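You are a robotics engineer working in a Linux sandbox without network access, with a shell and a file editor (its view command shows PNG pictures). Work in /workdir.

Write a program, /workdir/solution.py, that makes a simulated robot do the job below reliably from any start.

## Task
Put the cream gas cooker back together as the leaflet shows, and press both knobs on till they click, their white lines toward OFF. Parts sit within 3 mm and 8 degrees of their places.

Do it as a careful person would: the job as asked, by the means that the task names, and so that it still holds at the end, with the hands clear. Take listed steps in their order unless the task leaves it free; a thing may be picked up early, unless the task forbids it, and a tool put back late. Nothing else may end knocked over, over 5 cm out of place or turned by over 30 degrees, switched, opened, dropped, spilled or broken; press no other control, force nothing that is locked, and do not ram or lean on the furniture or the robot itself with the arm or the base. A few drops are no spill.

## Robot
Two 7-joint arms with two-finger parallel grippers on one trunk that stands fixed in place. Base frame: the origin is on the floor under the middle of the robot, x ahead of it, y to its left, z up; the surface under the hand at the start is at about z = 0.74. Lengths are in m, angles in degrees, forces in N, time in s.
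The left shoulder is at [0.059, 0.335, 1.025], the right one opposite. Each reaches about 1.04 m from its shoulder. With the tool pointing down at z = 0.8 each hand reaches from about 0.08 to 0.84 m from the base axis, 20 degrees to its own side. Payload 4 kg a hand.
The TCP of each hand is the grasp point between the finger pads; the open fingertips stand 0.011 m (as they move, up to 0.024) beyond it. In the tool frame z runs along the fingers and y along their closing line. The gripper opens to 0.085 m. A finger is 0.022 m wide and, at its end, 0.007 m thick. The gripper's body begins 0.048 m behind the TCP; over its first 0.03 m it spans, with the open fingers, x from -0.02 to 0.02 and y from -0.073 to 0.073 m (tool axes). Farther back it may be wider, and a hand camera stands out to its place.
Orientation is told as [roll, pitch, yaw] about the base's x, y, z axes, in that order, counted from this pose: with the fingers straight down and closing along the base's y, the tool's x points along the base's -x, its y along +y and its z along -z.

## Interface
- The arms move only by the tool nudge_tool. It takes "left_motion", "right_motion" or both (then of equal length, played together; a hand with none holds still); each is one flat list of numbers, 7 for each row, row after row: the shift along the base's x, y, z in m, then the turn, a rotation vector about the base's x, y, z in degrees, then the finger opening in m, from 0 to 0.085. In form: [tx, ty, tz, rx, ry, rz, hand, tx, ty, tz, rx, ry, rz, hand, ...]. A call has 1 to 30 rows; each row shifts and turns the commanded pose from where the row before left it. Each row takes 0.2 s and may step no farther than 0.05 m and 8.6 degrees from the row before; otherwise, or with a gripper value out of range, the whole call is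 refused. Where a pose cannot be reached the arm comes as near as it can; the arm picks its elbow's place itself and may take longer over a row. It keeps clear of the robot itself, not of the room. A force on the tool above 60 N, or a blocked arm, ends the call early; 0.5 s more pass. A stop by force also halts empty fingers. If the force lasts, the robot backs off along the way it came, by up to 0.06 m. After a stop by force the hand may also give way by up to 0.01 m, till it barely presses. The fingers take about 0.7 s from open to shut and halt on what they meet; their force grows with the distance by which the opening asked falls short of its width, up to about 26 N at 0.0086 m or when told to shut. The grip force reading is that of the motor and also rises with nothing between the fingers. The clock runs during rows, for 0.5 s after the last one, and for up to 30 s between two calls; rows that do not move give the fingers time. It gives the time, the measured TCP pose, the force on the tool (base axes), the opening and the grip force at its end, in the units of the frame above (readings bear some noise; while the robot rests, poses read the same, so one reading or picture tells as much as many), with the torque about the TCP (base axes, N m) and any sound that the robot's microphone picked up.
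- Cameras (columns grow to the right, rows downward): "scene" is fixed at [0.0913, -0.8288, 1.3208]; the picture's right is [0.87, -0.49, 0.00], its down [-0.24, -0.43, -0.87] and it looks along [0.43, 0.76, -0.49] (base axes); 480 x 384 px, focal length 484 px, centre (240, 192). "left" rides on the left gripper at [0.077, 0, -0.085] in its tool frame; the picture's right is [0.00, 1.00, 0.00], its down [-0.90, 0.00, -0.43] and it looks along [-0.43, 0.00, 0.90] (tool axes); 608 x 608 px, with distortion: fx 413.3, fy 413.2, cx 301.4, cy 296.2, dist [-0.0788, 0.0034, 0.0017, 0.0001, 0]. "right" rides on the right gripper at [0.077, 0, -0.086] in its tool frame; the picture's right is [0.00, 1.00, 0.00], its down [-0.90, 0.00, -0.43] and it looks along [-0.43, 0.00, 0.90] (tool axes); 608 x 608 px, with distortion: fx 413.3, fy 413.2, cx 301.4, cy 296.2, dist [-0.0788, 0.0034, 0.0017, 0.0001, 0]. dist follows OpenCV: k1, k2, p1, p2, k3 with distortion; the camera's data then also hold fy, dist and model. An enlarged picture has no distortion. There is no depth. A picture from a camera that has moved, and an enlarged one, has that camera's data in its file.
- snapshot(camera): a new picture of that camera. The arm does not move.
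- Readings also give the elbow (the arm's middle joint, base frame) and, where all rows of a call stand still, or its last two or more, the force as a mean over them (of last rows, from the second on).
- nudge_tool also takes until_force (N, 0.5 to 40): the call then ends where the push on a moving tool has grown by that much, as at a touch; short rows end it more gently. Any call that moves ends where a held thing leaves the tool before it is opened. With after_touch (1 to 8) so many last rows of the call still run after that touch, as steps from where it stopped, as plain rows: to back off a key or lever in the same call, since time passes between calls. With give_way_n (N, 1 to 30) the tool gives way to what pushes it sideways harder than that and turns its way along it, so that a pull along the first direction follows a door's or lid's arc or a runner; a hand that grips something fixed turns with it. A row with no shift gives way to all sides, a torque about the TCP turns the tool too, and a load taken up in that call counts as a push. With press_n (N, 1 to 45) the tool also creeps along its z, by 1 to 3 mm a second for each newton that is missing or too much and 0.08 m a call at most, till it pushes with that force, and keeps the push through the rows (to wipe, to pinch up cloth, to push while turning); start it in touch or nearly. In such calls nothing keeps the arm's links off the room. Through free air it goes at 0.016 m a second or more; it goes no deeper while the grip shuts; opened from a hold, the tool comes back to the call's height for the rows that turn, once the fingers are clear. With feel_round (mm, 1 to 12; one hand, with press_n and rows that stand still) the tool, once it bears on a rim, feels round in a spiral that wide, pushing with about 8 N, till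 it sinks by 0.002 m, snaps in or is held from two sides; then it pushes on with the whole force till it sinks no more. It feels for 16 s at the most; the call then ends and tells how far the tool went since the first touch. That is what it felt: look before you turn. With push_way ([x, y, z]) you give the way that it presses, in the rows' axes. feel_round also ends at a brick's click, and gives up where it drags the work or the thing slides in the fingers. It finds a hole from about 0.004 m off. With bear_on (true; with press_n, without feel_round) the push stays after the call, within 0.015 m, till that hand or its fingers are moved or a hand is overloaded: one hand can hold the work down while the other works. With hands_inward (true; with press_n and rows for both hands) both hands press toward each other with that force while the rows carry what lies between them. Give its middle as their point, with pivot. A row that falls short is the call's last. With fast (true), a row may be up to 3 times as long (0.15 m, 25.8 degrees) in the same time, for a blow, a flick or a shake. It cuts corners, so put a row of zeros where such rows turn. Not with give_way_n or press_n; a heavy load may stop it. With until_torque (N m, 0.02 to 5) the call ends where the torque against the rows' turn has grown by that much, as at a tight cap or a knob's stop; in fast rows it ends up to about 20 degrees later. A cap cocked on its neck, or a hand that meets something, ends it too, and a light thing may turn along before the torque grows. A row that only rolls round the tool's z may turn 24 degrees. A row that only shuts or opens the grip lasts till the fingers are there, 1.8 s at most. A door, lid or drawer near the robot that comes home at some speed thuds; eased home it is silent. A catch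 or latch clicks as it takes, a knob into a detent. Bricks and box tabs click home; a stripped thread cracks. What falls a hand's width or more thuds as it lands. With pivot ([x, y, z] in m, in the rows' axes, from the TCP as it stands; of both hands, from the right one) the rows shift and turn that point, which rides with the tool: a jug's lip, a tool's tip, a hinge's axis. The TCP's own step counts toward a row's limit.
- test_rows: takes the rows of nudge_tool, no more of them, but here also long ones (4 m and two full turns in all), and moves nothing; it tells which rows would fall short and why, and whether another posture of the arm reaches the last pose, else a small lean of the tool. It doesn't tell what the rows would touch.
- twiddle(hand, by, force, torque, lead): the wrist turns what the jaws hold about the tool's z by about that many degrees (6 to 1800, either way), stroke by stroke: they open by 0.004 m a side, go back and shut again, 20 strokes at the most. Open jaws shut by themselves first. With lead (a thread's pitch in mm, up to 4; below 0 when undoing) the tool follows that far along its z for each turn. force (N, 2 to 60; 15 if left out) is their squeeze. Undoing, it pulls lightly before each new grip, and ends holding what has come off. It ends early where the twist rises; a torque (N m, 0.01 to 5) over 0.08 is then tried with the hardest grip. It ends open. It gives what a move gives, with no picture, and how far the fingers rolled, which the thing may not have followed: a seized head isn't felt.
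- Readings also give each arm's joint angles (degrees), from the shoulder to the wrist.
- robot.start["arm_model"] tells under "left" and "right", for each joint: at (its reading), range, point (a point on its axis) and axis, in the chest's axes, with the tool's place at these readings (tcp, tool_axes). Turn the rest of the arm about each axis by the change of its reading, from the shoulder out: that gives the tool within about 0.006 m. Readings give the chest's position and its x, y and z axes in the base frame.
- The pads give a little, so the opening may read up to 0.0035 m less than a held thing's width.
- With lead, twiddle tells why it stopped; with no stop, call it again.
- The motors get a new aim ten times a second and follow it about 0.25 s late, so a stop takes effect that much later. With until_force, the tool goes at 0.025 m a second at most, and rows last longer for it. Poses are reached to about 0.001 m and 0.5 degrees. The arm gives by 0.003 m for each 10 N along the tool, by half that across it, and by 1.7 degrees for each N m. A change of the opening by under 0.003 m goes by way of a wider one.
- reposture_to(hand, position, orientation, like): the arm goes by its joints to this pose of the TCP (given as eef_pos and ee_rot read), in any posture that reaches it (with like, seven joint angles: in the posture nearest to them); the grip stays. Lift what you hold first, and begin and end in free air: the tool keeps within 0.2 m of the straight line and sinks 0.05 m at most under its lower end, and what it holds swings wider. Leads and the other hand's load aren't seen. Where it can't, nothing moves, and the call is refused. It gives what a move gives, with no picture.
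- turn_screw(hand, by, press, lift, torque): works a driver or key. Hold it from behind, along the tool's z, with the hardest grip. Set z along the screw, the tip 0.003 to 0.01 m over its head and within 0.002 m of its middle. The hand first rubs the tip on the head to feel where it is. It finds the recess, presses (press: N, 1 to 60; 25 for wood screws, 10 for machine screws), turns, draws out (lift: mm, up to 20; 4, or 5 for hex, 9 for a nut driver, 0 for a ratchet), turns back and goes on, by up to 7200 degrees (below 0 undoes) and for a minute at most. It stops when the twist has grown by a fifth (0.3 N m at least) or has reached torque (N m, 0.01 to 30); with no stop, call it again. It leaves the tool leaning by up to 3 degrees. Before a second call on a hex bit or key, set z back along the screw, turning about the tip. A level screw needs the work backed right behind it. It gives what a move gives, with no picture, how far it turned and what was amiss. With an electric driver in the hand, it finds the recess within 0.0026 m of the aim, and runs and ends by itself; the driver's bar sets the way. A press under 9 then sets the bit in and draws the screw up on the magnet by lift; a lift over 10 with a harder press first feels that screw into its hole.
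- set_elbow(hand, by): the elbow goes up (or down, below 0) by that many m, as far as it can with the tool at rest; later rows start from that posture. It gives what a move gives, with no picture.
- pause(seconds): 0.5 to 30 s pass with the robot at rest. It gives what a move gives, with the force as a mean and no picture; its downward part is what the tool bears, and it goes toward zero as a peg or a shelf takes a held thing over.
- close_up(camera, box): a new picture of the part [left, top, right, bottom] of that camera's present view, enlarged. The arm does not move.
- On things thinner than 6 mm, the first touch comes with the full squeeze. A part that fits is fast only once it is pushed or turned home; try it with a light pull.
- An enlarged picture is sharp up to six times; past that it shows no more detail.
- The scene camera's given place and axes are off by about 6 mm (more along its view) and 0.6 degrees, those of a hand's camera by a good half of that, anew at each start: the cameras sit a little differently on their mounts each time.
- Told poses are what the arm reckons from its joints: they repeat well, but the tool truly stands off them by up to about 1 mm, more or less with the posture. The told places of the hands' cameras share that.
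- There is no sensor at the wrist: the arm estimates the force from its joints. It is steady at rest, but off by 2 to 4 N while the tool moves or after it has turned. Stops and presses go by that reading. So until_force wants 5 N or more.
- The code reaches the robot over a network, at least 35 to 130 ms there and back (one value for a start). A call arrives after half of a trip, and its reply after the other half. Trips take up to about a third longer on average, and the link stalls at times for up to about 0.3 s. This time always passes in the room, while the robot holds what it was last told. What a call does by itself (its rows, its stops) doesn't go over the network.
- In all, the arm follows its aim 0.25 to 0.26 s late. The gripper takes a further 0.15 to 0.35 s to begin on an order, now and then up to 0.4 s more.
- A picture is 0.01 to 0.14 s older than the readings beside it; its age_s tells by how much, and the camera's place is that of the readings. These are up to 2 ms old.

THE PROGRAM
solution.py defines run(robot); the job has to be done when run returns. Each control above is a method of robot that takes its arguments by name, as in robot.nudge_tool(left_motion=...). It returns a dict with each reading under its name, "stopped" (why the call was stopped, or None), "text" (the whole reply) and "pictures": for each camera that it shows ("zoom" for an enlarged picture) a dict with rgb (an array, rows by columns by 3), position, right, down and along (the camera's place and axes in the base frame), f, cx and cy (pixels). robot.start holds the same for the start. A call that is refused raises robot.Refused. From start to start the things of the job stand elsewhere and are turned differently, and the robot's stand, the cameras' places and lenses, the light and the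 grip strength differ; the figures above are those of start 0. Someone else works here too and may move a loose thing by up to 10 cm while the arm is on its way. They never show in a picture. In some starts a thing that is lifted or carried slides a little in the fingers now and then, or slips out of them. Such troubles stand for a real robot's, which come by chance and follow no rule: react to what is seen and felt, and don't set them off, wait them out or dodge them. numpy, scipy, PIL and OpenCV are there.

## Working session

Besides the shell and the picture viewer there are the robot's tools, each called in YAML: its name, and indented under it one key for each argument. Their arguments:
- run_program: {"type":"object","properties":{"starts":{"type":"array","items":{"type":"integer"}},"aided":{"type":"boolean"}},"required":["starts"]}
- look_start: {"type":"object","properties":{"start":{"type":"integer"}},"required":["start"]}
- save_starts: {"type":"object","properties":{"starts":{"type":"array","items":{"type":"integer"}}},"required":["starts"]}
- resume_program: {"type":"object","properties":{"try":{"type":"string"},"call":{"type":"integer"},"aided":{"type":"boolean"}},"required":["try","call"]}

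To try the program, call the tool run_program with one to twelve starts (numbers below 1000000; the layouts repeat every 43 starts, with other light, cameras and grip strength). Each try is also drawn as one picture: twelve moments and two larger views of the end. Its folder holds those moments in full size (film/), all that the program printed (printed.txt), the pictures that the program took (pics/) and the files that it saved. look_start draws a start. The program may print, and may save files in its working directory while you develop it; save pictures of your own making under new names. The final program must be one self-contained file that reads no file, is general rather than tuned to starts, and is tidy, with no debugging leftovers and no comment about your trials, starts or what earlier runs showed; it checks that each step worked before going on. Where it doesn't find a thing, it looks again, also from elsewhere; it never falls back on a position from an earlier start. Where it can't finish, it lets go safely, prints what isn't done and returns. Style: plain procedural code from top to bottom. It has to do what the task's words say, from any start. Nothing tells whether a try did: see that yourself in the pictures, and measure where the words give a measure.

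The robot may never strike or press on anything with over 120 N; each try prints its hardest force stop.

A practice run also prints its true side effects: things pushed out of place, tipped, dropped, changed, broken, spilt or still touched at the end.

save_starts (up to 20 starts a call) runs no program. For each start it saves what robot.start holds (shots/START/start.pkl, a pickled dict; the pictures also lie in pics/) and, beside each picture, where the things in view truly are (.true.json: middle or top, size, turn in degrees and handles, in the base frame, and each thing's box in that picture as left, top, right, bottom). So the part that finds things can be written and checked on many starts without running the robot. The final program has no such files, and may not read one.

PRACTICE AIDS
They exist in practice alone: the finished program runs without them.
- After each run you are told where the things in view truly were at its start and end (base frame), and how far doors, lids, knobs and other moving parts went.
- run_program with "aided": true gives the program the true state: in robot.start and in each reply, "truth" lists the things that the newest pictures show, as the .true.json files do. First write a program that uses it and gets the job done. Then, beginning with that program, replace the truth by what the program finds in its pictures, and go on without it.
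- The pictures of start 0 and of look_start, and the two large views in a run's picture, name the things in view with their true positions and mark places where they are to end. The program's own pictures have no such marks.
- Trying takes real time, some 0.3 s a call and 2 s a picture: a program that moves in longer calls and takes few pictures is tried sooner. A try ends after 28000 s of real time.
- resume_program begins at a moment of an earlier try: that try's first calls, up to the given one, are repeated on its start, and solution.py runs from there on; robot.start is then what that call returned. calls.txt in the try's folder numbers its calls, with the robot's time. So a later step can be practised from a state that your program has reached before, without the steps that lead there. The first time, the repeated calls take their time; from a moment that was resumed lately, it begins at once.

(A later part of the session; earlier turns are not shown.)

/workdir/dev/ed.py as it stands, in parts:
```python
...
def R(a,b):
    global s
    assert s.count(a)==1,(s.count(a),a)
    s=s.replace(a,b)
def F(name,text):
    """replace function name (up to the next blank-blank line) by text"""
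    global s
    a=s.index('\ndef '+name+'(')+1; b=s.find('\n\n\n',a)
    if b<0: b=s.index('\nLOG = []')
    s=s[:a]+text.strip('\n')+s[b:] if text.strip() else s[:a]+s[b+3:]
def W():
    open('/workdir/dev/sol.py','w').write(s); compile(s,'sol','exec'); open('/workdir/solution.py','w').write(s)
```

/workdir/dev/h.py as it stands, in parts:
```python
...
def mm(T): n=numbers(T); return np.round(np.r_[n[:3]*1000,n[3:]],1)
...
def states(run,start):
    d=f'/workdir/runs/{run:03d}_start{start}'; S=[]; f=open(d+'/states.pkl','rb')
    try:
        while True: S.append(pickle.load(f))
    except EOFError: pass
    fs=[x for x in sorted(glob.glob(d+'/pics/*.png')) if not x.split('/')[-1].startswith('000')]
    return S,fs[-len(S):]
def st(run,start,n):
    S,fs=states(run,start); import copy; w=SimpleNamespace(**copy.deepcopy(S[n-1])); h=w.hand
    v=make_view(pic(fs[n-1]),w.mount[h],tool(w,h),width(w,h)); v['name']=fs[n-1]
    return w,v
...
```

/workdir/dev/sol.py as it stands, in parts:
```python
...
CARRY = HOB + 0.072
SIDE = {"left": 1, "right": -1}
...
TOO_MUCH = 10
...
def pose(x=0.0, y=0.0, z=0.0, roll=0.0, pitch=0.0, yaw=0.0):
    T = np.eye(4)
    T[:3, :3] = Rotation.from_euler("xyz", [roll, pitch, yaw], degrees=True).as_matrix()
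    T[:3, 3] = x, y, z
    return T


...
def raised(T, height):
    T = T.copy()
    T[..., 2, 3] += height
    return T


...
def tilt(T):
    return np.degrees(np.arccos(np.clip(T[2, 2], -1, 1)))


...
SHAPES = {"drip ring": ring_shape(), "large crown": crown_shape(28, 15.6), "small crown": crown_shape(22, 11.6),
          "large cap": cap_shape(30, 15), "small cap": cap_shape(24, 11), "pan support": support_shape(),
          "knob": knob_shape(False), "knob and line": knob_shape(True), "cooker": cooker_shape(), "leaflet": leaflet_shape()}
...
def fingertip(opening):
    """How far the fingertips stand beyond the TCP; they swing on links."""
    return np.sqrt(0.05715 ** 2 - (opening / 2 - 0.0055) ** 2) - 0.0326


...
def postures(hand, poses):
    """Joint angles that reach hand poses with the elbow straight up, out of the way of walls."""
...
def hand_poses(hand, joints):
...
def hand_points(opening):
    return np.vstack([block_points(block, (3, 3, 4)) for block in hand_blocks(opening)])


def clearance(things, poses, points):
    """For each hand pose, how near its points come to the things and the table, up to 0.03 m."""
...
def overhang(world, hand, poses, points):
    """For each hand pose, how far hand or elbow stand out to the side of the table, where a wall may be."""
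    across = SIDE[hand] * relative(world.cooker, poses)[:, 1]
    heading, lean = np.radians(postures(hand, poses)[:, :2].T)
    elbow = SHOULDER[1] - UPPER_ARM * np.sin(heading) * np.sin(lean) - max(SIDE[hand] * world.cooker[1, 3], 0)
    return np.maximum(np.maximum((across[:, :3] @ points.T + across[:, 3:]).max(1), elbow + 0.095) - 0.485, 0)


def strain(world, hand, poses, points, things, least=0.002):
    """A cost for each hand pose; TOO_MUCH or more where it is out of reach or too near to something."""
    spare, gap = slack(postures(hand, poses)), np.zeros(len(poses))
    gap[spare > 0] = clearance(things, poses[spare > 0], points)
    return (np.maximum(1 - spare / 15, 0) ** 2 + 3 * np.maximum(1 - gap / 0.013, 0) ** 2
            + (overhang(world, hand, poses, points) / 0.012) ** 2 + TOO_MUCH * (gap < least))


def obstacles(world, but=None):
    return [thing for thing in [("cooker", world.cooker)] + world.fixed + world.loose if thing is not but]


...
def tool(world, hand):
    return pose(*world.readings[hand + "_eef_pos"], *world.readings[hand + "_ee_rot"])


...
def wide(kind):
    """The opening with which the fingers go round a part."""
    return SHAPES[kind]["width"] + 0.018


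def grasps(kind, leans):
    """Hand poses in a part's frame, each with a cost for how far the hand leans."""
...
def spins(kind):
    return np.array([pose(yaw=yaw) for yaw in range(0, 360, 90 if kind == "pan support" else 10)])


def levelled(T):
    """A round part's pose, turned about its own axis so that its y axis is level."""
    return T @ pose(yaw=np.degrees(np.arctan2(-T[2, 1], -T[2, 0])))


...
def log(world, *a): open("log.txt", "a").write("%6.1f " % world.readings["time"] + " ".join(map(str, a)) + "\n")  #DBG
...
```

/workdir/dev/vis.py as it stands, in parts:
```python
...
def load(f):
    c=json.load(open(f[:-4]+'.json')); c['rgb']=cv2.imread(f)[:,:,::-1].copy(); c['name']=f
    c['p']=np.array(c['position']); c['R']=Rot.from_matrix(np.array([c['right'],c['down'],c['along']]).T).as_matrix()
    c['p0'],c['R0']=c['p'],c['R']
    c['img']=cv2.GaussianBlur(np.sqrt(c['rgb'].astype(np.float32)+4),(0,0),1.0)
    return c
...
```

```bash
cd /workdir/dev; sed -n 800,1300p sol.py; cat ed.py; cat t7.py; cat h.py; cat sm.py
```

```text
    needed, known = [kind for kind, _ in world.steps], [kind for kind, _ in world.loose]
    return [kind for kind in dict(world.steps) if needed.count(kind) > known.count(kind)]


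def search(world, kind=None):
    """Look over the table till every loose part is found. With a kind of part, look for that one
    however it lies, beginning where a part was last."""
    spots = [(x, side * y) for group in ([(0, 0.36)], [(0.17, 0.36), (-0.17, 0.36), (-0.19, 0.05), (0.12, 0.08)],
                                         [(-0.03, 0.1), (0.32, 0.38), (0, 0.45)]) for side in (-1, 1) for x, y in group]
    targets = list(transform(world.cooker, [(x, y, TABLE - HOB) for x, y in spots]))
    if kind:
        last = np.r_[world.last[:2, 3], TABLE]
        targets = [last] + sorted(targets, key=lambda target: np.linalg.norm(target - last))
    for target in targets:
        if not missing(world) or (kind and kind not in missing(world)):
            break
        log(world, "SEARCH", missing(world))  #DBG
        for view in look_at(world, target, 0.41, 0, 90):
            take_stock(world, view)
            if kind in missing(world):
                find_stray(world, view, kind)


# ---------------------------------------------------------------- grasping

def wide(kind):
    """The opening with which the fingers go round a part."""
    return SHAPES[kind]["width"] + 0.018


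def grasps(kind, leans):
    """Hand poses in a part's frame, each with a cost for how far the hand leans."""
    form = SHAPES[kind]
    if kind == "drip ring":
        holds = [pose(0, side * 0.0542, form["tips"], roll=-side * 10) for side in (1, -1)]
    else:
        holds = [pose(0.033 if kind == "pan support" else 0, 0, form["tips"])]
    for lean, hold in itertools.product(leans, holds):
        slant = np.sin(np.radians(lean))
        tips = pose(-0.008 * slant * (form["width"] > 0.01), 0, 0.011 * abs(slant), pitch=lean)
        yield abs(lean) / 30, hold @ tips @ pose(z=fingertip(form["width"]))


def spins(kind):
    return np.array([pose(yaw=yaw) for yaw in range(0, 360, 90 if kind == "pan support" else 10)])


def levelled(T):
    """A round part's pose, turned about its own axis so that its y axis is level."""
    return T @ pose(yaw=np.degrees(np.arctan2(-T[2, 1], -T[2, 0])))


def plan_move(world, thing, place, to_seat):
    """The easiest way to take a loose part to a place: the hand, its poses at both ends and the part's
    new pose; None if there is none. A part that is upside down is laid on its side."""
    kind, T = thing
    form, things, points = SHAPES[kind], obstacles(world, thing), hand_points(wide(kind))
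    points = np.vstack([points, points[points[:, 2] < 0.02] + (0, 0, 0.006)])
    flip, rests, leans = pose(), [pose()], (0, -12, 12, -22, 22, -32, 32)
    if tilt(T) > 35 and form["radius"] < 0.05:
        T, leans = levelled(T), (-30, 30, -38, 38, -45, 45, -52, 52, -58, 58)
        if tilt(T) > 125:
            flip = pose(z=form["height"], roll=180)
            rests = [pose(z=form["radius"], pitch=pitch) @ pose(z=-form["height"] / 2) for pitch in (-90, 90)]
    least, plan = TOO_MUCH, None
    for (lean, grasp), hand, rest in itertools.product(grasps(kind, leans), SIDE, rests):
        if lean < least:
            ends = T @ spins(kind), place @ spins(kind) @ rest
            costs = [np.maximum(strain(world, hand, poses, points, things),
                                strain(world, hand, raised(poses, CARRY + 0.025 - poses[0, 2, 3]), points, things))
                     + abs(postures(hand, poses)[:, 6] - 90) / 900 + 0.3 * (0.5 - SIDE[hand] * poses[0, 1, 3])
                     for poses in (end @ flip @ grasp for end in ends)]
            i, j = (costs[0] + costs[1]).argmin(), (costs[0] + costs[1]).argmin()
            if not (kind == "knob" and to_seat):
                i, j = costs[0].argmin(), costs[1].argmin()
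            if lean + costs[0][i] + costs[1][j] < least:
                least = lean + costs[0][i] + costs[1][j]
                plan = hand, ends[0][i] @ flip @ grasp, ends[1][j] @ flip @ grasp, ends[1][j]
    log(world, "PLAN", kind, mm(thing[1]), round(least, 2), to_seat, *([plan[0], mm(plan[1]), mm(plan[2])] if plan else []))  #DBG
    return plan


def plan_relay(world, thing):
    """A plan that takes a part to a roomy place on the table, from where it is easier to grip."""
    spots = transform(world.cooker, grid(np.arange(-0.16, 0.15, 0.04), np.arange(-0.36, 0.37, 0.04), [TABLE - HOB]))
    room = np.min([distance(kind, T, spots) if kind in ("cooker", "leaflet") else
                   np.linalg.norm(spots - T[:3, 3], axis=1) - SHAPES[kind]["radius"]
                   for kind, T in obstacles(world, thing)], 0) - SHAPES[thing[0]]["radius"]
    merit = np.minimum(room, 0.08) - 0.1 * abs(spots[:, 0] - 0.52) - 0.05 * np.linalg.norm(spots - thing[1][:3, 3], axis=1)
    plans = (plan_move(world, thing, pose(*spots[i]), False) for i in np.argsort(-merit)[:8] if room[i] > 0.005)
    return next(filter(None, plans), None)


def pick(world, hand, thing, goal):
    """Go to a loose part, make sure that it is still there, and grip it. Gives its pose in the hand."""
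    kind = thing[0]
    if not travel(world, hand, raised(goal, max(CARRY + 0.025 - goal[2, 3], 0.07)), wide(kind)):
        return None
    for height, step in ((0.045, 0.005), (0.012, 0.005)):
        take_stock(world, snapshot(world, hand))
        same = [other for other in world.loose if other[0] == kind and apart(other[1], thing[1]) < 0.006]
        if not same:
            return None
        goal = follow_part(kind, thing[1], same[0][1]) @ goal
        thing = same[0]
        if strain(world, hand, goal[None], hand_points(wide(kind)), obstacles(world, thing), 0.0005)[0] >= TOO_MUCH:
            log(world, "!! tight")  #DBG
            return None
        if not straight(world, hand, raised(goal, height), step, until_force=8):
            log(world, "!! stopped on the way down", mm(tool(world, hand)))  #DBG
            return None
    straight(world, hand, goal, 0.003, until_force=7)
    if tool(world, hand)[2, 3] > goal[2, 3] + 0.004:
        log(world, "!! stopped at the end", mm(tool(world, hand)))  #DBG
        return None
    set_grip(world, hand, 0)
    log(world, "  GRIP", kind, mm(relative(goal, tool(world, hand))), width(world, hand), world.readings[hand + "_gripper_force"], world.readings[hand + "_contact_force"])  #DBG
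    if abs(width(world, hand) - SHAPES[kind]["width"]) > 0.0042:
        log(world, "!! wrong width")  #DBG
        set_grip(world, hand, wide(kind))
        return None
    world.loose = [other for other in world.loose if other is not thing]
    return relative(tool(world, hand), thing[1])


def follow_part(kind, old, new):
    """The least motion that takes a part from one pose to another, given its symmetry."""
    turn = relative(new, old)
    yaw = np.degrees(np.arctan2(turn[1, 0] - turn[0, 1], turn[0, 0] + turn[1, 1]))
    if kind == "pan support":
        yaw = 90 * round(yaw / 90)
    return new @ pose(yaw=yaw) @ np.linalg.inv(old)


# ---------------------------------------------------------------- fitting the parts

def load_points(kind, held):
    return transform(held, SHAPES[kind]["edges"][::5, 0])


def carry(world, hand, kind, held, goal):
    """Carry the held part to above where the hand's goal puts it. Tells whether it got there."""
    load = load_points(kind, held)
    return travel(world, hand, raised(goal, CARRY - transform(goal, load)[:, 2].min()), 0, load) and holding(world, hand)


def see_in_hand(world, view, kind, held):
    """Where the part now is in the hand; it may have slid or swung between the fingers."""
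    grip = pose(z=0.008 - fingertip(SHAPES[kind]["width"]))
    guesses = [view["hand"] @ grip @ pose(z=-drop, pitch=swing) @ relative(grip, held)
               for drop, swing in itertools.product((0, 0.006), (0, -10, 10, -22, 22))]
    T, match, shown = best_fit([view], kind, guesses, IN_HAND, reach=20, frame=view["hand"] @ grip)
    log(world, "  HELD", kind, mm(relative(grip, relative(view["hand"], T) @ np.linalg.inv(held) @ grip)), round(match, 2), round(shown, 2))  #DBG
    return relative(view["hand"], T) if match > 0.45 else held


def lower(world, hand, goal):
    """Lower the held part gently till it bears. Gives how far above the goal the hand came to rest."""
    world.heard.clear()
    if straight(world, hand, raised(goal, 0.016), 0.005, until_force=8):
        if straight(world, hand, raised(goal, 0.004), 0.002, until_force=8):
            straight(world, hand, raised(goal, -0.002), 0.001, until_force=7)
    log(world, "  DOWN", mm(pose(*(numbers(tool(world, hand)) - numbers(goal)))), world.readings[hand + "_contact_force"], bool(world.readings["stopped"]), world.heard)  #DBG
    return tool(world, hand)[2, 3] - goal[2, 3]


def clicked(world):
    return bool(world.heard) and world.heard[-1] != "pop"


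def press_knob(world, hand):
    """Push the knob on a little at a time till it clicks."""
    for _ in range(4):
        if not clicked(world) and world.readings[hand + "_contact_force"][2] < 12:
            straight(world, hand, raised(tool(world, hand), -0.0015), 0.001)
            log(world, "  PRESS", mm(tool(world, hand)), world.readings[hand + "_contact_force"], world.heard)  #DBG
    return clicked(world)


def seat_in_view(world, view, seat, hiders):
    """A seat's pose, measured anew from what a view shows of the cooker."""
    cooker, match, shown = fit([view], "cooker", world.cooker, NEAR, world.fixed + hiders, 6, world.cooker @ seat)
    log(world, "  HOB", mm(relative(world.cooker @ seat, cooker @ seat)), round(match, 2), round(shown, 2))  #DBG
    x, y, _, _, _, yaw = numbers((cooker if match > 0.5 else world.cooker) @ seat)
    return pose(x, y, HOB + seat[2, 3], yaw=yaw)


def insert(world, hand, kind, held, seat, goal):
    """Carry the held part over its seat, line it up by eye and set it in. Tells whether it went in,
    and where it is in the hand."""
    for x, y in [(0, 0), (0, 0), (2, 0), (-2, 0), (0, 2), (0, -2)]:
        for _ in range(3):
            if not carry(world, hand, kind, held, goal):
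                return False, held
            view, before = snapshot(world, hand), goal
            held = see_in_hand(world, view, kind, held)
            place = seat_in_view(world, view, seat, [(kind, view["hand"] @ held)]) @ pose(x * MM, y * MM)
            goal = place @ np.linalg.inv(held) if kind == "knob" else follow_part(kind, goal @ held, place) @ goal
            if abs(numbers(relative(before, goal))[3:]).max() < 6:
                break
        if slack(postures(hand, goal[None]))[0] < -2:
            break
        height = lower(world, hand, goal)
        if height < 0.0025 and holding(world, hand) and (kind != "knob" or press_knob(world, hand)):
            return True, held
    return False, held


def set_down(world, hand, kind, held, place, goal):
    """Put the held part on the table and let go."""
    if holding(world, hand) and carry(world, hand, kind, held, goal):
        held = see_in_hand(world, snapshot(world, hand), kind, held)
        lower(world, hand, follow_part(kind, goal @ held, place) @ goal)
    elif holding(world, hand):
        straight(world, hand, raised(tool(world, hand), TABLE - CARRY), 0.004, until_force=6)
    world.last = tool(world, hand) @ held
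    set_grip(world, hand, wide(kind))


def seated(world, view, kind, seat):
    """Whether a view shows a part in its seat."""
    place = seat_in_view(world, view, seat, [(kind, world.cooker @ seat)])
    hiders = [thing for thing in obstacles(world) if thing[0] != kind or apart(thing[1], place) > 0.01]
    T, match, shown = best_fit([view], kind, [place], FLAT * (1, 1, 40, 1, 1, 1), hiders, 6)
    log(world, "  SEATED?", kind, mm(relative(place, T)), round(match, 2), round(shown, 2))  #DBG
    return (match > 0.55 and apart(T, place) < 0.003 and T[2, 3] < place[2, 3] + 0.003
            and (kind != "knob" or abs(numbers(relative(place, T))[5]) < 6))


def fit_part(world, kind, seat):
    """One go at bringing a part to its seat. Tells whether it sits there."""
    if kind in missing(world):
        search(world, kind)
    things = [thing for thing in world.loose if thing[0] == kind]
    if not things:
        return False
    thing = max(things, key=lambda thing: (thing[1][2, 3] > HOB - 0.01, thing[1][1, 3] * seat[1, 3]))
    direct = tilt(thing[1]) < 35 and plan_move(world, thing, world.cooker @ seat, True)
    plan = direct or plan_relay(world, thing)
    world.last = thing[1]
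    if not plan:
        world.loose = [other for other in world.loose if other is not thing]
        return False
    hand, take, give, place = plan
    held = pick(world, hand, thing, take)
    if held is None:
        return False
    if not direct:
        set_down(world, hand, kind, held, place, give)
        return False
    done, held = insert(world, hand, kind, held, seat, give)
    if not done:
        set_down(world, hand, kind, held, thing[1], take)
        return False
    set_grip(world, hand, wide(kind))
    straight(world, hand, raised(tool(world, hand), 0.08), 0.015)
    return seated(world, snapshot(world, hand), kind, seat) and (kind != "knob" or clicked(world))


def run(robot):
    world = SimpleNamespace(robot=robot, readings=dict(robot.start), heard=[], busy="right", last=pose(0.5),
                            opening=dict.fromkeys(SIDE, 0.085), mount=dict.fromkeys(SIDE, np.eye(4)),
                            cooker=pose(0.6, 0, HOB), fixed=[], loose=[], steps=list(STEPS))
    if find_cooker(world) and study_cooker(world):
        search(world)
        for kind, seat in STEPS:
            if not any(fit_part(world, kind, seat) for _ in range(5)):
                break
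            world.fixed.append((kind, world.cooker @ seat))
            world.steps.pop(0)
    park(world)
    if world.steps:
        print("Not done:", ", ".join(("left " if seat[1, 3] > 0 else "right ") + kind for kind, seat in world.steps))
LOG = []  #DBG
def mm(T): n = numbers(T); return "[" + " ".join("%.1f" % v for v in np.r_[n[:3] * 1000, n[3:]]) + "]"  #DBG
def log(world, *a): open("log.txt", "a").write("%6.1f " % world.readings["time"] + " ".join(map(str, a)) + "\n")  #DBG
def dump(world, hand):  #DBG
    import pickle; pickle.dump({**{k: v for k, v in vars(world).items() if k not in ("robot", "readings")}, "hand": hand, "readings": {k: v for k, v in world.readings.items() if k != "pictures"}}, open("states.pkl", "ab"))  #DBG
s=open('/workdir/dev/sol.py').read()
def R(a,b):
    global s
    assert s.count(a)==1,(s.count(a),a)
    s=s.replace(a,b)
def F(name,text):
    """replace function name (up to the next blank-blank line) by text"""
    global s
    a=s.index('\ndef '+name+'(')+1; b=s.find('\n\n\n',a)
    if b<0: b=s.index('\nLOG = []')
    s=s[:a]+text.strip('\n')+s[b:] if text.strip() else s[:a]+s[b+3:]
def W():
    open('/workdir/dev/sol.py','w').write(s); compile(s,'sol','exec'); open('/workdir/solution.py','w').write(s)
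from h import *
w,v=st(13,3,54)
for h in SIDE:
    q=np.array([w.readings[h+'_joint angles']]); print(mm(hand_poses(h,q)[0]),mm(tool(w,h)),q,postures(h,tool(w,h)[None]))
T=pose(.5,-.2,.9,10,-20,130); print(mm(hand_poses('right',postures('right',T[None]))[0]))
t=time.time(); take_stock(w,v); print('stock',time.time()-t)
rest=[[st(13,3,56)[1]],[st(13,3,57)[1]]]
sol.look_at=lambda *a:rest.pop()
t=time.time(); find_stray(w,v,'knob'); print('stray',time.time()-t)
t=time.time(); p=plan_relay(w,w.loose[0]); print('relay',time.time()-t)
w.loose=[('knob',pose(.6,.4,.762,roll=180))]; p=plan_relay(w,w.loose[0]); print(mm(p[3]))
for k,hh,r in (('large cap',.016,.03),('small crown',.02,.022)):
  w.loose=[(k,pose(.6,.4,.74+hh,roll=180))]; p=plan_relay(w,w.loose[0]); print(mm(p[3])); w.loose=[(k,p[3])]; p=plan_relay(w,w.loose[0])
t=time.time(); print([mm(T) for T in route(w,'left',raised(p[1],.12),hand_points(.05))],time.time()-t)
for a in ((13,3,50),(13,1,44),(13,1,47),(12,0,47),(12,0,51)):
    w,v=st(*a)
    if w.opening[w.hand]: continue
    T=see_in_hand(w,v,'knob',pose(z=-.0276)); print(mm(v['hand']@T))
    w,v=st(*a[:2],a[2]+1); print(seated(w,v,*w.steps[0]))
import sys,json,glob,pickle,time,re
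sys.path.insert(0,'/workdir/dev')
from sol import *
np.set_printoptions(suppress=True,linewidth=170,precision=2)
KIND={'steel drip ring':'drip ring','large brass burner crown':'large crown','small brass burner crown':'small crown','large black burner cap':'large cap','small black burner cap':'small cap','iron pan support':'pan support','green cooker knob':'knob','cooker leaflet':'leaflet'}
a_=np.radians(25.4)
CAM=np.eye(4); CAM[:3,:3]=np.array([[0,1,0],[np.cos(a_),0,np.sin(a_)],[np.sin(a_),0,-np.cos(a_)]]).T; CAM[:3,3]=(-.0765,0,.0853)
def pic(f):
    c=json.load(open(f[:-4]+'.json')); c['rgb']=cv2.imread(f)[:,:,::-1].copy(); return c
def lview(f,w=.085,mount=np.eye(4)):
    c=pic(f); told=pose(*c['position']); told[:3,:3]=np.transpose([c[k] for k in('right','down','along')])
    v=make_view(c,mount,told@np.linalg.inv(CAM),w); v['name']=f; return v
def rview(run,i,w=.085,mounts=None):
    f=glob.glob(f'/workdir/runs/{run:03d}_*/pics/{i:03d}_*.png')[0]
    return lview(f,w,np.eye(4) if mounts is None else mounts['left' if 'left' in f else 'right'] if isinstance(mounts,dict) else mounts)
def sview(s,h):
    d=pickle.load(open(f'/workdir/shots/{s}/start.pkl','rb'))
    return make_view(d['pictures'][h],np.eye(4),pose(*d[h+'_eef_pos'],*d[h+'_ee_rot']),.085)
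def struth(s):
    th={}
    for c in ('scene','left','right'):
        for t in json.load(open(f'/workdir/shots/{s%43}/pics/000_{c}.true.json'))['things']: th[tuple(t['centre'])]=t
    return [(KIND[t['name']],pose(*t['centre'][:2],.74,yaw=t['yaw']+90)) for t in th.values()]
def overlay(v,items,hiders=(),k=2):
    im=(255*(v['rgb'][:,:,::-1]/255.)**.6).astype(np.uint8); im=cv2.resize(im,None,fx=k,fy=k,interpolation=cv2.INTER_CUBIC)
    cs,_=cv2.findContours(np.uint8(v['free']),cv2.RETR_LIST,cv2.CHAIN_APPROX_SIMPLE); cv2.drawContours(im,[c*k for c in cs],-1,(255,100,0),1)
    for kind,T in items:
        s=edges_in_view(v,kind,T,hiders) if kind!='leaflet' else None
        if s is None: P=np.vstack([SHAPES[kind]['inside'],SHAPES[kind]['outside']]); ok=np.arange(len(P))<len(SHAPES[kind]['inside'])
        else:
            P=s[0]
            if len(P)<2: continue
            o,va,_=match_edges(v,kind,T,s,2,T); ok=va&(abs(o)<1)
        for u,g in zip(project(v,transform(T,P)),ok): cv2.circle(im,tuple(int(x) for x in ((u+.5)*k-.5)*16),20 if s else 50,(0,255,0) if g else (0,0,255),-1,cv2.LINE_AA,4)
    return im
def tile(ims,cols,sz=608,out='/workdir/dev/t.png'):
    ims=[cv2.resize(i,(sz,sz),interpolation=cv2.INTER_AREA) for i in ims]
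    while len(ims)%cols: ims.append(ims[0]*0)
    cv2.imwrite(out,np.vstack([np.hstack(ims[i:i+cols]) for i in range(0,len(ims),cols)]))
def mm(T): n=numbers(T); return np.round(np.r_[n[:3]*1000,n[3:]],1)
import functools
@functools.lru_cache(None)
def states(run,start):
    d=f'/workdir/runs/{run:03d}_start{start}'; S=[]; f=open(d+'/states.pkl','rb')
    try:
        while True: S.append(pickle.load(f))
    except EOFError: pass
    fs=[x for x in sorted(glob.glob(d+'/pics/*.png')) if not x.split('/')[-1].startswith('000')]
    return S,fs[-len(S):]
def st(run,start,n):
    S,fs=states(run,start); import copy; w=SimpleNamespace(**copy.deepcopy(S[n-1])); h=w.hand
    v=make_view(pic(fs[n-1]),w.mount[h],tool(w,h),width(w,h)); v['name']=fs[n-1]
    return w,v
import sol
sol.log=lambda w,*a:print(*a)
def show(l,cols=3,sz=500):
    ims=[]
    for a in l:
        im=cv2.imread(states(*a[:2])[1][a[2]-1])
        if len(a)>3:
            w,v=st(*a[:3]); u=project(v,np.array(a[3])); r=a[4]; im=cv2.getRectSubPix(im,(2*r,2*r),tuple(map(float,u)))
        im=cv2.resize((255*(im/255.)**.7).astype(np.uint8),(sz,sz),interpolation=cv2.INTER_CUBIC); cv2.putText(im,str(a[:3]),(5,18),0,.55,(0,255,255),1); ims.append(im)
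    tile(ims,cols,sz)
import sys,glob,re,numpy as np
for a in range(int(sys.argv[1]),int(sys.argv[2])+1):
  for d in glob.glob(f'/workdir/runs/{a:03d}_*'):
    try: L=open(d+'/log.txt').read().split('\n')
    except: continue
    print('==',d[14:],'plans',sum('PLAN' in l for l in L),'pics',sum('  pic' in l for l in L),'search',sum('SEARCH' in l for l in L),open(d+'/printed.txt').read()[-200:].replace('\n',';'))
    began=False
    for l in L:
        v=re.search(r'\[([-0-9. ]+)\]',l); v=np.array(v.group(1).split(),float) if v else None
        t=l.split(']')[-1].split()
        p=False
        if 'PLAN' in l: began=True; p=' False' in l or float(l.split(']')[1].split()[0])>4.5
        elif 'GONE' in l or 'FAILED' in l or '!!' in l or ('NEW' in l and began): p=True
        elif '  |' in l: p='heard: snap' not in l
        elif 'HELD' in l: p=v is None or abs(v[:3]).max()>2.5 or abs(v[3:]).max()>4 or float(t[0])<.6
        elif 'HOB' in l: p=abs(v[:3]).max()>2.2 or float(t[0])<.45
        elif 'DOWN' in l: p=abs(v[:2]).max()>1.7 or abs(v[2])>2
        elif 'PRESS' in l: p=True
        elif 'SEATED' in l: p=np.hypot(*v[:2])>2.5 or abs(v[2])>3 or abs(v[3:5]).max()>4 or float(t[0])<.6
        elif 'CAL' in l: p=float(t[0])>.6
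        if p: print(re.sub(r'-?0\.0\b','0',l)[:170])
```

```bash
cd /workdir/dev; cat > t8.py <<'E'
from h import *
d=pickle.load(open('/workdir/shots/0/start.pkl','rb'))
import pprint
for j in d['arm_model']['left']['joints'] if 'joints' in d['arm_model']['left'] else [d['arm_model']['left']]: print(j)
for s in (1,2,3,4,5):
    d=pickle.load(open(f'/workdir/shots/{s}/start.pkl','rb')); print(d['chest position'],d['chest axes'][0])
Q=[];P=[]
for r,s in ((13,1),(13,3),(13,5)):
    for S in states(r,s)[0]:
        w=SimpleNamespace(**S); h=w.hand
        q=np.array([w.readings[h+'_joint angles']]); e=(tool(w,h)[:3,3]-hand_poses(h,q)[0][:3,3])*(1,SIDE[h],1); Q.append(q[0]); P.append(tool(w,h)[:3,3]*(1,SIDE[h],1))
Q=np.array(Q);P=np.array(P)
def f(x):
    sol.SHOULDER=x[:3]; sol.UPPER_ARM,sol.FOREARM,sol.HAND=x[3:]
    return (sol.hand_poses('left',Q)[:,:3,3]-P).ravel()
r=least_squares(f,[.06,.335,1.025,.42,.314,.31]); print(np.round(r.x*1000,1),r.fun.std(),abs(r.fun).max())
E
python3 t8.py; python3 t7.py
```

```text
{'at': [-15.11, 17.02, -28.98, 91.02, 8.33, 74.08, 164.93], 'range': [[-175.0, 175.0], [-126.0, 126.0], [-175.0, 175.0], [2.0, 145.0], [-175.0, 175.0], [-117.0, 117.0], [-175.0, 175.0]], 'point': [[0.06, 0.33, -0.1284], [0.0586, 0.3352, 0.0], [0.1164, 0.3574, 0.2012], [0.1745, 0.3673, 0.4032], [0.3666, 0.3088, 0.3472], [0.465, 0.2821, 0.3183], [0.465, 0.2815, 0.1508]], 'axis': [[0.0, 0.0, -1.0], [-0.2607, 0.9654, 0.0], [0.2826, 0.0763, 0.9562], [0.2191, 0.9653, -0.1418], [0.9287, -0.251, -0.2732], [0.2602, 0.9656, -0.0024], [0.0004, -0.0026, -1.0]], 'slides': [False, False, False, False, False, False, False], 'tcp': [0.465, 0.2811, 0.0088], 'tool_axes': [[-1.0, 0.0003, -0.0004], [0.0003, 1.0, -0.0026], [0.0004, -0.0026, -1.0]]}
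[-0.0, 0.0001, 1.0246] [1.0, -0.0002, 0.0]
[-0.0, 0.0001, 1.0247] [1.0, -0.0002, 0.0]
[-0.0001, -0.0001, 1.0248] [1.0, -0.0002, 0.0]
[0.0001, -0.0003, 1.0247] [1.0, -0.0002, 0.0]
[-0.0001, -0.0001, 1.0249] [1.0, -0.0002, 0.0]
[  58.5  329.  1028.2  420.2  313.3  310.6] 0.0016583494339568116 0.008723018523330905
[ 593.1  419.  1054.4   -0.1    1.8   89.8] [ 590.7  412.5 1056.2   -0.1    1.8   89.8] [[-18.3  33.3 -16.7  60.2   7.3  87.7  94.1]] [[-9.34 32.06  0.   60.85 -1.79 87.29 99.63]]
[ 382.8 -366.3 1019.9   -0.1   -0.   -60.1] [ 381.  -360.2 1019.2   -0.2   -0.   -60.1] [[-12.3   4.4  -7.4 107.1   0.7  68.6 124.6]] [[ -4.38   4.17   0.   107.46   0.12  68.54 124.24]]
[ 500. -200.  900.   10.  -20.  130.]
    loc knob [635.2 369.7 740.0 -0.0 -0.0 39.5] 0.58 1.0 True
stock 0.10285043716430664
  stray? knob [622.7 362.7 752.4 84.6 87.0 114.2] 0.98 1.0 6
!! stray knob [622.5 362.6 754.5 100.5 89.1 130.2] 90 0.98 1.0
!! stray knob [622.2 362.5 755.9 89.9 -61.5 119.9] 90 0.84 1.0
stray 0.7581853866577148
PLAN knob [622.2 362.5 755.9 89.9 -61.5 119.9] 10 False
PLAN knob [622.2 362.5 755.9 89.9 -61.5 119.9] 10 False
PLAN knob [622.2 362.5 755.9 89.9 -61.5 119.9] 10 False
PLAN knob [622.2 362.5 755.9 89.9 -61.5 119.9] 10 False
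PLAN knob [622.2 362.5 755.9 89.9 -61.5 119.9] 10 False
PLAN knob [622.2 362.5 755.9 89.9 -61.5 119.9] 10 False
PLAN knob [622.2 362.5 755.9 89.9 -61.5 119.9] 10 False
PLAN knob [622.2 362.5 755.9 89.9 -61.5 119.9] 10 False
relay 2.5418848991394043
PLAN knob [600.0 400.0 762.0 180.0 -0.0 0.0] 1.64 False left [598.3 390.6 769.4 -0.0 -38.0 80.0] [516.9 393.1 765.6 0.0 52.0 -70.0]
[514.4 400.  756.    0.   90.  110. ]
PLAN large cap [600.0 400.0 756.0 180.0 -0.0 0.0] 1.64 False left [598.8 393.3 766.3 -0.0 -38.0 80.0] [516.8 393.2 776.8 0.0 52.0 -70.0]
[513.3 402.8 770.    0.   90.  110. ]
PLAN large cap [513.3 402.8 770.0 0.0 90.0 110.0] 10 False
PLAN large cap [513.3 402.8 770.0 0.0 90.0 110.0] 10 False
PLAN large cap [513.3 402.8 770.0 0.0 90.0 110.0] 10 False
PLAN large cap [513.3 402.8 770.0 0.0 90.0 110.0] 10 False
PLAN large cap [513.3 402.8 770.0 0.0 90.0 110.0] 10 False
PLAN large cap [513.3 402.8 770.0 0.0 90.0 110.0] 10 False
PLAN large cap [513.3 402.8 770.0 0.0 90.0 110.0] 10 False
PLAN large cap [513.3 402.8 770.0 0.0 90.0 110.0] 10 False
PLAN small crown [600.0 400.0 760.0 180.0 -0.0 0.0] 1.64 False left [598.5 391.4 768.2 -0.0 -38.0 80.0] [516.8 393.2 770.7 0.0 52.0 -70.0]
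[514. 401. 762.   0.  90. 110.]
PLAN small crown [514.0 401.0 762.0 0.0 90.0 110.0] 10 False
PLAN small crown [514.0 401.0 762.0 0.0 90.0 110.0] 10 False
PLAN small crown [514.0 401.0 762.0 0.0 90.0 110.0] 10 False
PLAN small crown [514.0 401.0 762.0 0.0 90.0 110.0] 10 False
PLAN small crown [514.0 401.0 762.0 0.0 90.0 110.0] 10 False
PLAN small crown [514.0 401.0 762.0 0.0 90.0 110.0] 10 False
PLAN small crown [514.0 401.0 762.0 0.0 90.0 110.0] 10 False
PLAN small crown [514.0 401.0 762.0 0.0 90.0 110.0] 10 FalseTraceback (most recent call last):
  File "/workdir/dev/t7.py", line 14, in <module>
    t=time.time(); print([mm(T) for T in route(w,'left',raised(p[1],.12),hand_points(.05))],time.time()-t)
                                                               ~^^^
TypeError: 'NoneType' object is not subscriptable
```

```bash
cd /workdir/dev; python3 - <<'E'
from ed import *
R("SHOULDER = np.array([0.06, 0.335, 1.025])","SHOULDER = np.array([0.059, 0.329, 1.027])")
R("0.4207, 0.3144, 0.3095","0.42, 0.314, 0.31")
W()
E
cat > t8.py <<'E'
from h import *
w,v=st(13,3,54)
k='knob';T=levelled(pose(.6222,.3625,.7559,89.9,-61.5,119.9));print(mm(T),T)
w.loose=[]
pts=hand_points(wide(k))
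for c,g in grasps(k,(-30,-45)):
    P=(T@g)[None]; print(mm(P[0]),postures('left',P),clearance(obstacles(w),P,pts),overhang(w,'left',P,pts))
    P=pose(.52,.4,.74)@spins(k)@g; print(strain(w,'left',P,pts,obstacles(w)))
E
python3 t8.py
```

```text
[622.2 362.5 755.9   0.   90.   29.8] [[ 0.   -0.5   0.87  0.62]
 [ 0.    0.87  0.5   0.36]
 [-1.    0.    0.    0.76]
 [ 0.    0.    0.    1.  ]]
[648.2 377.4 763.7   0.   60.   29.8] [[-12.47  97.31   0.     0.   -23.21 139.09 153.16]] [0.02] [0.03]
[23.22 30.42 21.2  15.13  0.01  0.    0.    0.    0.    0.    0.    0.    0.    0.    0.    0.    0.    0.    0.    0.    0.    0.28  6.49 17.21 27.88 34.91 36.18 31.6
 36.25 34.74 27.52 16.78  6.15  0.45  0.12 16.31]
[646.9 376.6 766.9   0.   45.   29.8] [[-11.38  92.93   0.     0.   -16.78 129.28 155.92]] [0.02] [0.01]
[ 24.63  30.66  22.9   17.23   0.77   0.01   0.     0.     0.46   0.43   0.44   0.     0.     0.     0.     0.     0.09   0.32   0.54   0.61   0.49   9.54  33.47  63.95
  92.68 112.83 119.94 113.02 119.93 112.28  91.71  62.78  48.94  37.16  35.81  23.64]
```

```bash
cd /workdir/dev; python3 - <<'E'
from ed import *
F('grasps','''
def grasps(kind, leans):
    """Hand poses in a part's frame, leaning either way by the given angles, each with a cost for that."""
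    form = SHAPES[kind]
    if kind == "drip ring":
        holds = [pose(0, side * 0.0542, form["tips"], roll=-side * 10) for side in (1, -1)]
    else:
        holds = [pose(0.033 if kind == "pan support" else 0, 0, form["tips"])]
    for size, hold in itertools.product(leans, holds):
        for lean in {-size, size}:
            slant = np.sin(np.radians(lean))
            tips = pose(-0.008 * slant * (form["width"] > 0.01), 0, 0.011 * abs(slant), pitch=lean)
            yield size / 30, hold @ tips @ pose(z=fingertip(form["width"]))
''')
F('plan_move','''
def ways_to_move(kind, T):
    """Costs, grasps, and the poses in which they lay a part down. A part that is upside down goes on
    its side; one on its side is stood up, or else turned round."""
    form = SHAPES[kind]
    if tilt(T) < 35 or form["radius"] > 0.05:
        return [(cost, grasp, pose()) for cost, grasp in grasps(kind, (0, 12, 22, 32))]
    sides = [pose(z=form["radius"], pitch=pitch) @ pose(z=-form["height"] / 2) for pitch in (-90, 90)]
    slanted = grasps(kind, (30, 38, 45, 52, 58))
    if tilt(T) > 125:
        return [(cost + 2, pose(z=form["height"], roll=180) @ grasp, side) for cost, grasp in slanted for side in sides]
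    return ([(cost, grasp, pose()) for cost, grasp in slanted]
            + [(cost + 3, grasp, side) for cost, grasp in grasps(kind, (90,)) for side in sides])


def plan_move(world, thing, place, keep_yaw=False):
    """The easiest way to take a loose part to a place: the hand, its poses at both ends and the part's
    new pose; None if there is none. A part that is laid on its side should face the robot."""
    kind, T = thing
    things, points = obstacles(world, thing), hand_points(wide(kind))
    points = np.vstack([points, points[points[:, 2] < 0.02] + (0, 0, 0.006)])
    starts = (levelled(T) if tilt(T) > 35 and kind != "pan support" else T) @ spins(kind)

    def costs(hand, poses):
        above = raised(poses, CARRY + 0.025 - poses[0, 2, 3])
        return (np.maximum(strain(world, hand, poses, points, things), strain(world, hand, above, points, things))
                + abs(postures(hand, poses)[:, 6] - 90) / 900 + 0.3 * (0.5 - SIDE[hand] * poses[0, 1, 3]))

    least, plan = TOO_MUCH, None
    for (cost, grasp, rest), hand in itertools.product(ways_to_move(kind, T), SIDE):
        if cost < least:
            ends = place @ spins(kind) @ rest
            take, give = costs(hand, starts @ grasp), costs(hand, ends @ grasp) + 2 * ends[:, 0, 2]
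            i, j = [(take + give).argmin()] * 2 if keep_yaw else (take.argmin(), give.argmin())
            if cost + take[i] + give[j] < least:
                least, plan = cost + take[i] + give[j], (hand, starts[i] @ grasp, ends[j] @ grasp, ends[j])
    log(world, "PLAN", kind, mm(thing[1]), round(least, 2), place[2, 3] > 0.75, *([plan[0], mm(plan[1]), mm(plan[2])] if plan else []))  #DBG
    return plan
''')
R("pose(*spots[i]), False)","pose(*spots[i]))")
R("world.cooker @ seat, True)",'world.cooker @ seat, kind == "knob")')
W()
E
python3 t7.py 2>&1 | tail -42
```

```text
[ 591.4  412.8 1055.3   -0.1    1.8   89.8] [ 590.7  412.5 1056.2   -0.1    1.8   89.8] [[-18.3  33.3 -16.7  60.2   7.3  87.7  94.1]] [[ -9.96  32.5    0.    60.27  -1.79  87.45 100.24]]
[ 381.4 -360.2 1020.9   -0.1   -0.   -60.1] [ 381.  -360.2 1019.2   -0.2   -0.   -60.1] [[-12.3   4.4  -7.4 107.1   0.7  68.6 124.6]] [[ -5.42   4.48   0.   107.3    0.12  68.38 125.28]]
[ 500. -200.  900.   10.  -20.  130.]
    loc knob [635.2 369.7 740.0 -0.0 -0.0 39.5] 0.58 1.0 True
stock 0.09196949005126953
  stray? knob [622.7 362.7 752.4 84.6 87.0 114.2] 0.98 1.0 6
!! stray knob [622.5 362.6 754.5 100.5 89.1 130.2] 90 0.98 1.0
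!! stray knob [622.2 362.5 755.9 89.9 -61.5 119.9] 90 0.84 1.0
stray 0.6781156063079834
PLAN knob [622.2 362.5 755.9 89.9 -61.5 119.9] 4.53 False left [633.9 372.3 771.2 10.0 0.0 -150.2] [507.0 368.4 771.6 0.0 -0.0 30.0]
relay 0.3065168857574463
PLAN knob [600.0 400.0 762.0 180.0 -0.0 0.0] 2.6 False left [596.1 393.3 769.9 -0.0 -30.0 60.0] [522.8 395.9 763.8 0.0 60.0 -50.0]
[517.7 401.9 756.    0.   90.  130. ]
PLAN large cap [600.0 400.0 756.0 180.0 -0.0 0.0] 2.59 False left [597.2 395.2 766.5 -0.0 -30.0 60.0] [522.5 396.2 775.5 0.0 60.0 -50.0]
[515.7 404.2 770.    0.   90.  130. ]
PLAN large cap [515.7 404.2 770.0 0.0 90.0 130.0] 4.66 False left [507.2 417.3 780.9 -10.0 0.0 -50.0] [503.6 412.9 781.0 0.0 -0.0 -20.0]
PLAN small crown [600.0 400.0 760.0 180.0 -0.0 0.0] 2.59 False left [596.5 393.9 768.7 -0.0 -30.0 60.0] [522.6 396.1 769.1 0.0 60.0 -50.0]
[517.  402.7 762.    0.   90.  130. ]
PLAN small crown [517.0 402.7 762.0 0.0 90.0 130.0] 4.66 False left [509.3 415.8 775.9 -10.0 0.0 -50.0] [505.9 412.1 776.1 0.0 -0.0 -20.0]
[array([509.3, 415.8, 895.9, -10. ,   0. , -50. ])] 0.1469266414642334
  HELD knob [0.8 -0.7 -0.5 0.6 -3.7 170.1] 0.86 0.73
[476.2 -31.  869.2   0.5  -3.3  -0.1]
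  HOB [0.3 0.2 -0.1 -0.1 0.1 -0.1] 0.88 0.08
  SEATED? knob [0.2 -0.0 -0.1 -0.0 -0.0 -6.7] 0.83 1.0
False
  HELD knob [0.8 0.6 -2.7 -9.6 8.2 -41.5] 0.85 0.8
[476.9 134.4 869.2  -1.6  -0.8  -1. ]
  HOB [0.6 0.3 -0.3 0.1 0.0 0.1] 0.86 0.16
  SEATED? knob [-0.1 0.3 -0.2 0.0 0.0 0.0] 0.93 1.0
True
  HELD knob [-0.1 -0.6 -0.1 0.8 -0.5 28.5] 0.99 0.78
[425.1 -82.8 869.6   0.5  -0.7  -2.2]
  HOB [0.9 -1.1 -0.1 -0.1 -0.1 -0.0] 0.91 0.13
  SEATED? knob [-0.1 -0.1 -0.1 0.0 -0.0 -1.0] 0.93 1.0
True
  HELD knob [-0.4 0.2 0.2 -0.3 -0.5 -30.4] 0.99 0.78
[426.1  82.8 869.4  -0.4  -0.3  -1. ]
  HOB [1.0 -0.3 0.1 0.0 0.0 0.3] 0.92 0.12
  SEATED? knob [-0.1 0.1 -0.0 0.0 -0.0 1.5] 0.89 1.0
True
```

```bash
cd /workdir/dev; python3 - <<'E'
from ed import *
F('ways_to_move','''
def ways_to_move(kind, T):
    """Costs, grasps, and the poses in which they lay a part down. A part that is upside down goes on
    its side; one on its side is stood up, or else turned round."""
    form = SHAPES[kind]
    if tilt(T) < 35 or form["radius"] > 0.05:
        return [(cost, grasp, pose()) for cost, grasp in grasps(kind, (0, -12, 12, -22, 22, -32, 32))]
    side = pose(z=form["radius"], pitch=90) @ pose(z=-form["height"] / 2)
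    slanted = grasps(kind, (-30, -38, -45, -52, -58))
    if tilt(T) > 125:
        return [(cost, pose(z=form["height"], roll=180) @ grasp, side) for cost, grasp in slanted]
    return ([(cost, grasp, pose()) for cost, grasp in slanted]
            + [(cost + 3, grasp @ pose(yaw=yaw), side) for cost, grasp in grasps(kind, (-90,)) for yaw in (0, 180)])
''')
F('grasps','''
def grasps(kind, leans):
    """Hand poses in a part's frame, each with a cost for how far the hand leans."""
    form = SHAPES[kind]
    if kind == "drip ring":
        holds = [pose(0, side * 0.0542, form["tips"], roll=-side * 10) for side in (1, -1)]
    else:
        holds = [pose(0.033 if kind == "pan support" else 0, 0, form["tips"])]
    for lean, hold in itertools.product(leans, holds):
        slant = np.sin(np.radians(lean))
        tips = pose(-0.008 * slant * (form["width"] > 0.01), 0, 0.011 * abs(slant), pitch=lean)
        yield abs(lean) / 30, hold @ tips @ pose(z=fingertip(form["width"]))
''')
R('''new pose; None if there is none. A part that is laid on its side should face the robot."""''','''new pose; None if there is none. A part is laid on its side so that it can be stood up next."""''')
R('''            take, give = costs(hand, starts @ grasp), costs(hand, ends @ grasp) + 2 * ends[:, 0, 2]
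''','''            take, give = costs(hand, starts @ grasp), costs(hand, ends @ grasp)
            if tilt(rest) > 35:
                give += costs(hand, ends @ next(grasps(kind, [-45]))[1])
''')
R('''                + abs(postures(hand, poses)[:, 6] - 90) / 900 + 0.3 * (0.5 - SIDE[hand] * poses[0, 1, 3]))''',
'''                + abs(postures(hand, poses)[:, 6] - 90) / 900 + 0.3 * (0.5 - SIDE[hand] * poses[0, 1, 3])
                + 4 * abs(poses[:, 2, 1]) * (kind != "drip ring"))''')
W()
E
python3 t7.py 2>&1 | grep -A1 PLAN
```

```text
PLAN knob [622.2 362.5 755.9 89.9 -61.5 119.9] 6.52 False left [635.2 370.0 771.5 0.0 0.0 -150.2] [511.2 366.4 771.6 0.0 -0.0 100.0]
relay 0.2518274784088135
PLAN knob [600.0 400.0 762.0 180.0 -0.0 0.0] 10 False
PLAN knob [600.0 400.0 762.0 180.0 -0.0 0.0] 10 False
PLAN knob [600.0 400.0 762.0 180.0 -0.0 0.0] 10 False
PLAN knob [600.0 400.0 762.0 180.0 -0.0 0.0] 10 False
PLAN knob [600.0 400.0 762.0 180.0 -0.0 0.0] 3.28 False left [600.0 390.4 769.4 -0.0 -38.0 90.0] [494.4 321.2 765.6 0.0 52.0 -150.0]
[500.8 324.9 756.    0.   90.   30. ]
PLAN large cap [600.0 400.0 756.0 180.0 -0.0 0.0] 10 False
PLAN large cap [600.0 400.0 756.0 180.0 -0.0 0.0] 10 False
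PLAN large cap [600.0 400.0 756.0 180.0 -0.0 0.0] 10 False
PLAN large cap [600.0 400.0 756.0 180.0 -0.0 0.0] 10 False
PLAN large cap [600.0 400.0 756.0 180.0 -0.0 0.0] 3.26 False left [600.0 393.2 766.3 -0.0 -38.0 90.0] [494.5 321.2 776.8 0.0 52.0 -150.0]
[503.4 326.4 770.    0.   90.   30. ]
PLAN large cap [503.4 326.4 770.0 0.0 90.0 30.0] 2.66 False left [525.7 339.2 777.8 0.0 45.0 30.0] [504.4 325.3 765.7 0.0 -45.0 40.0]
PLAN small crown [600.0 400.0 760.0 180.0 -0.0 0.0] 10 False
PLAN small crown [600.0 400.0 760.0 180.0 -0.0 0.0] 10 False
PLAN small crown [600.0 400.0 760.0 180.0 -0.0 0.0] 10 False
PLAN small crown [600.0 400.0 760.0 180.0 -0.0 0.0] 10 False
PLAN small crown [600.0 400.0 760.0 180.0 -0.0 0.0] 3.25 False left [600.0 391.3 768.2 -0.0 -38.0 90.0] [494.6 321.3 770.7 0.0 52.0 -150.0]
[501.7 325.4 762.    0.   90.   30. ]
PLAN small crown [501.7 325.4 762.0 0.0 90.0 30.0] 2.66 False left [525.4 339.1 772.0 0.0 45.0 30.0] [502.7 323.9 767.4 0.0 -45.0 40.0]
[array([525.4, 339.1, 892. ,   0. ,  45. ,  30. ])] 0.10776209831237793
```

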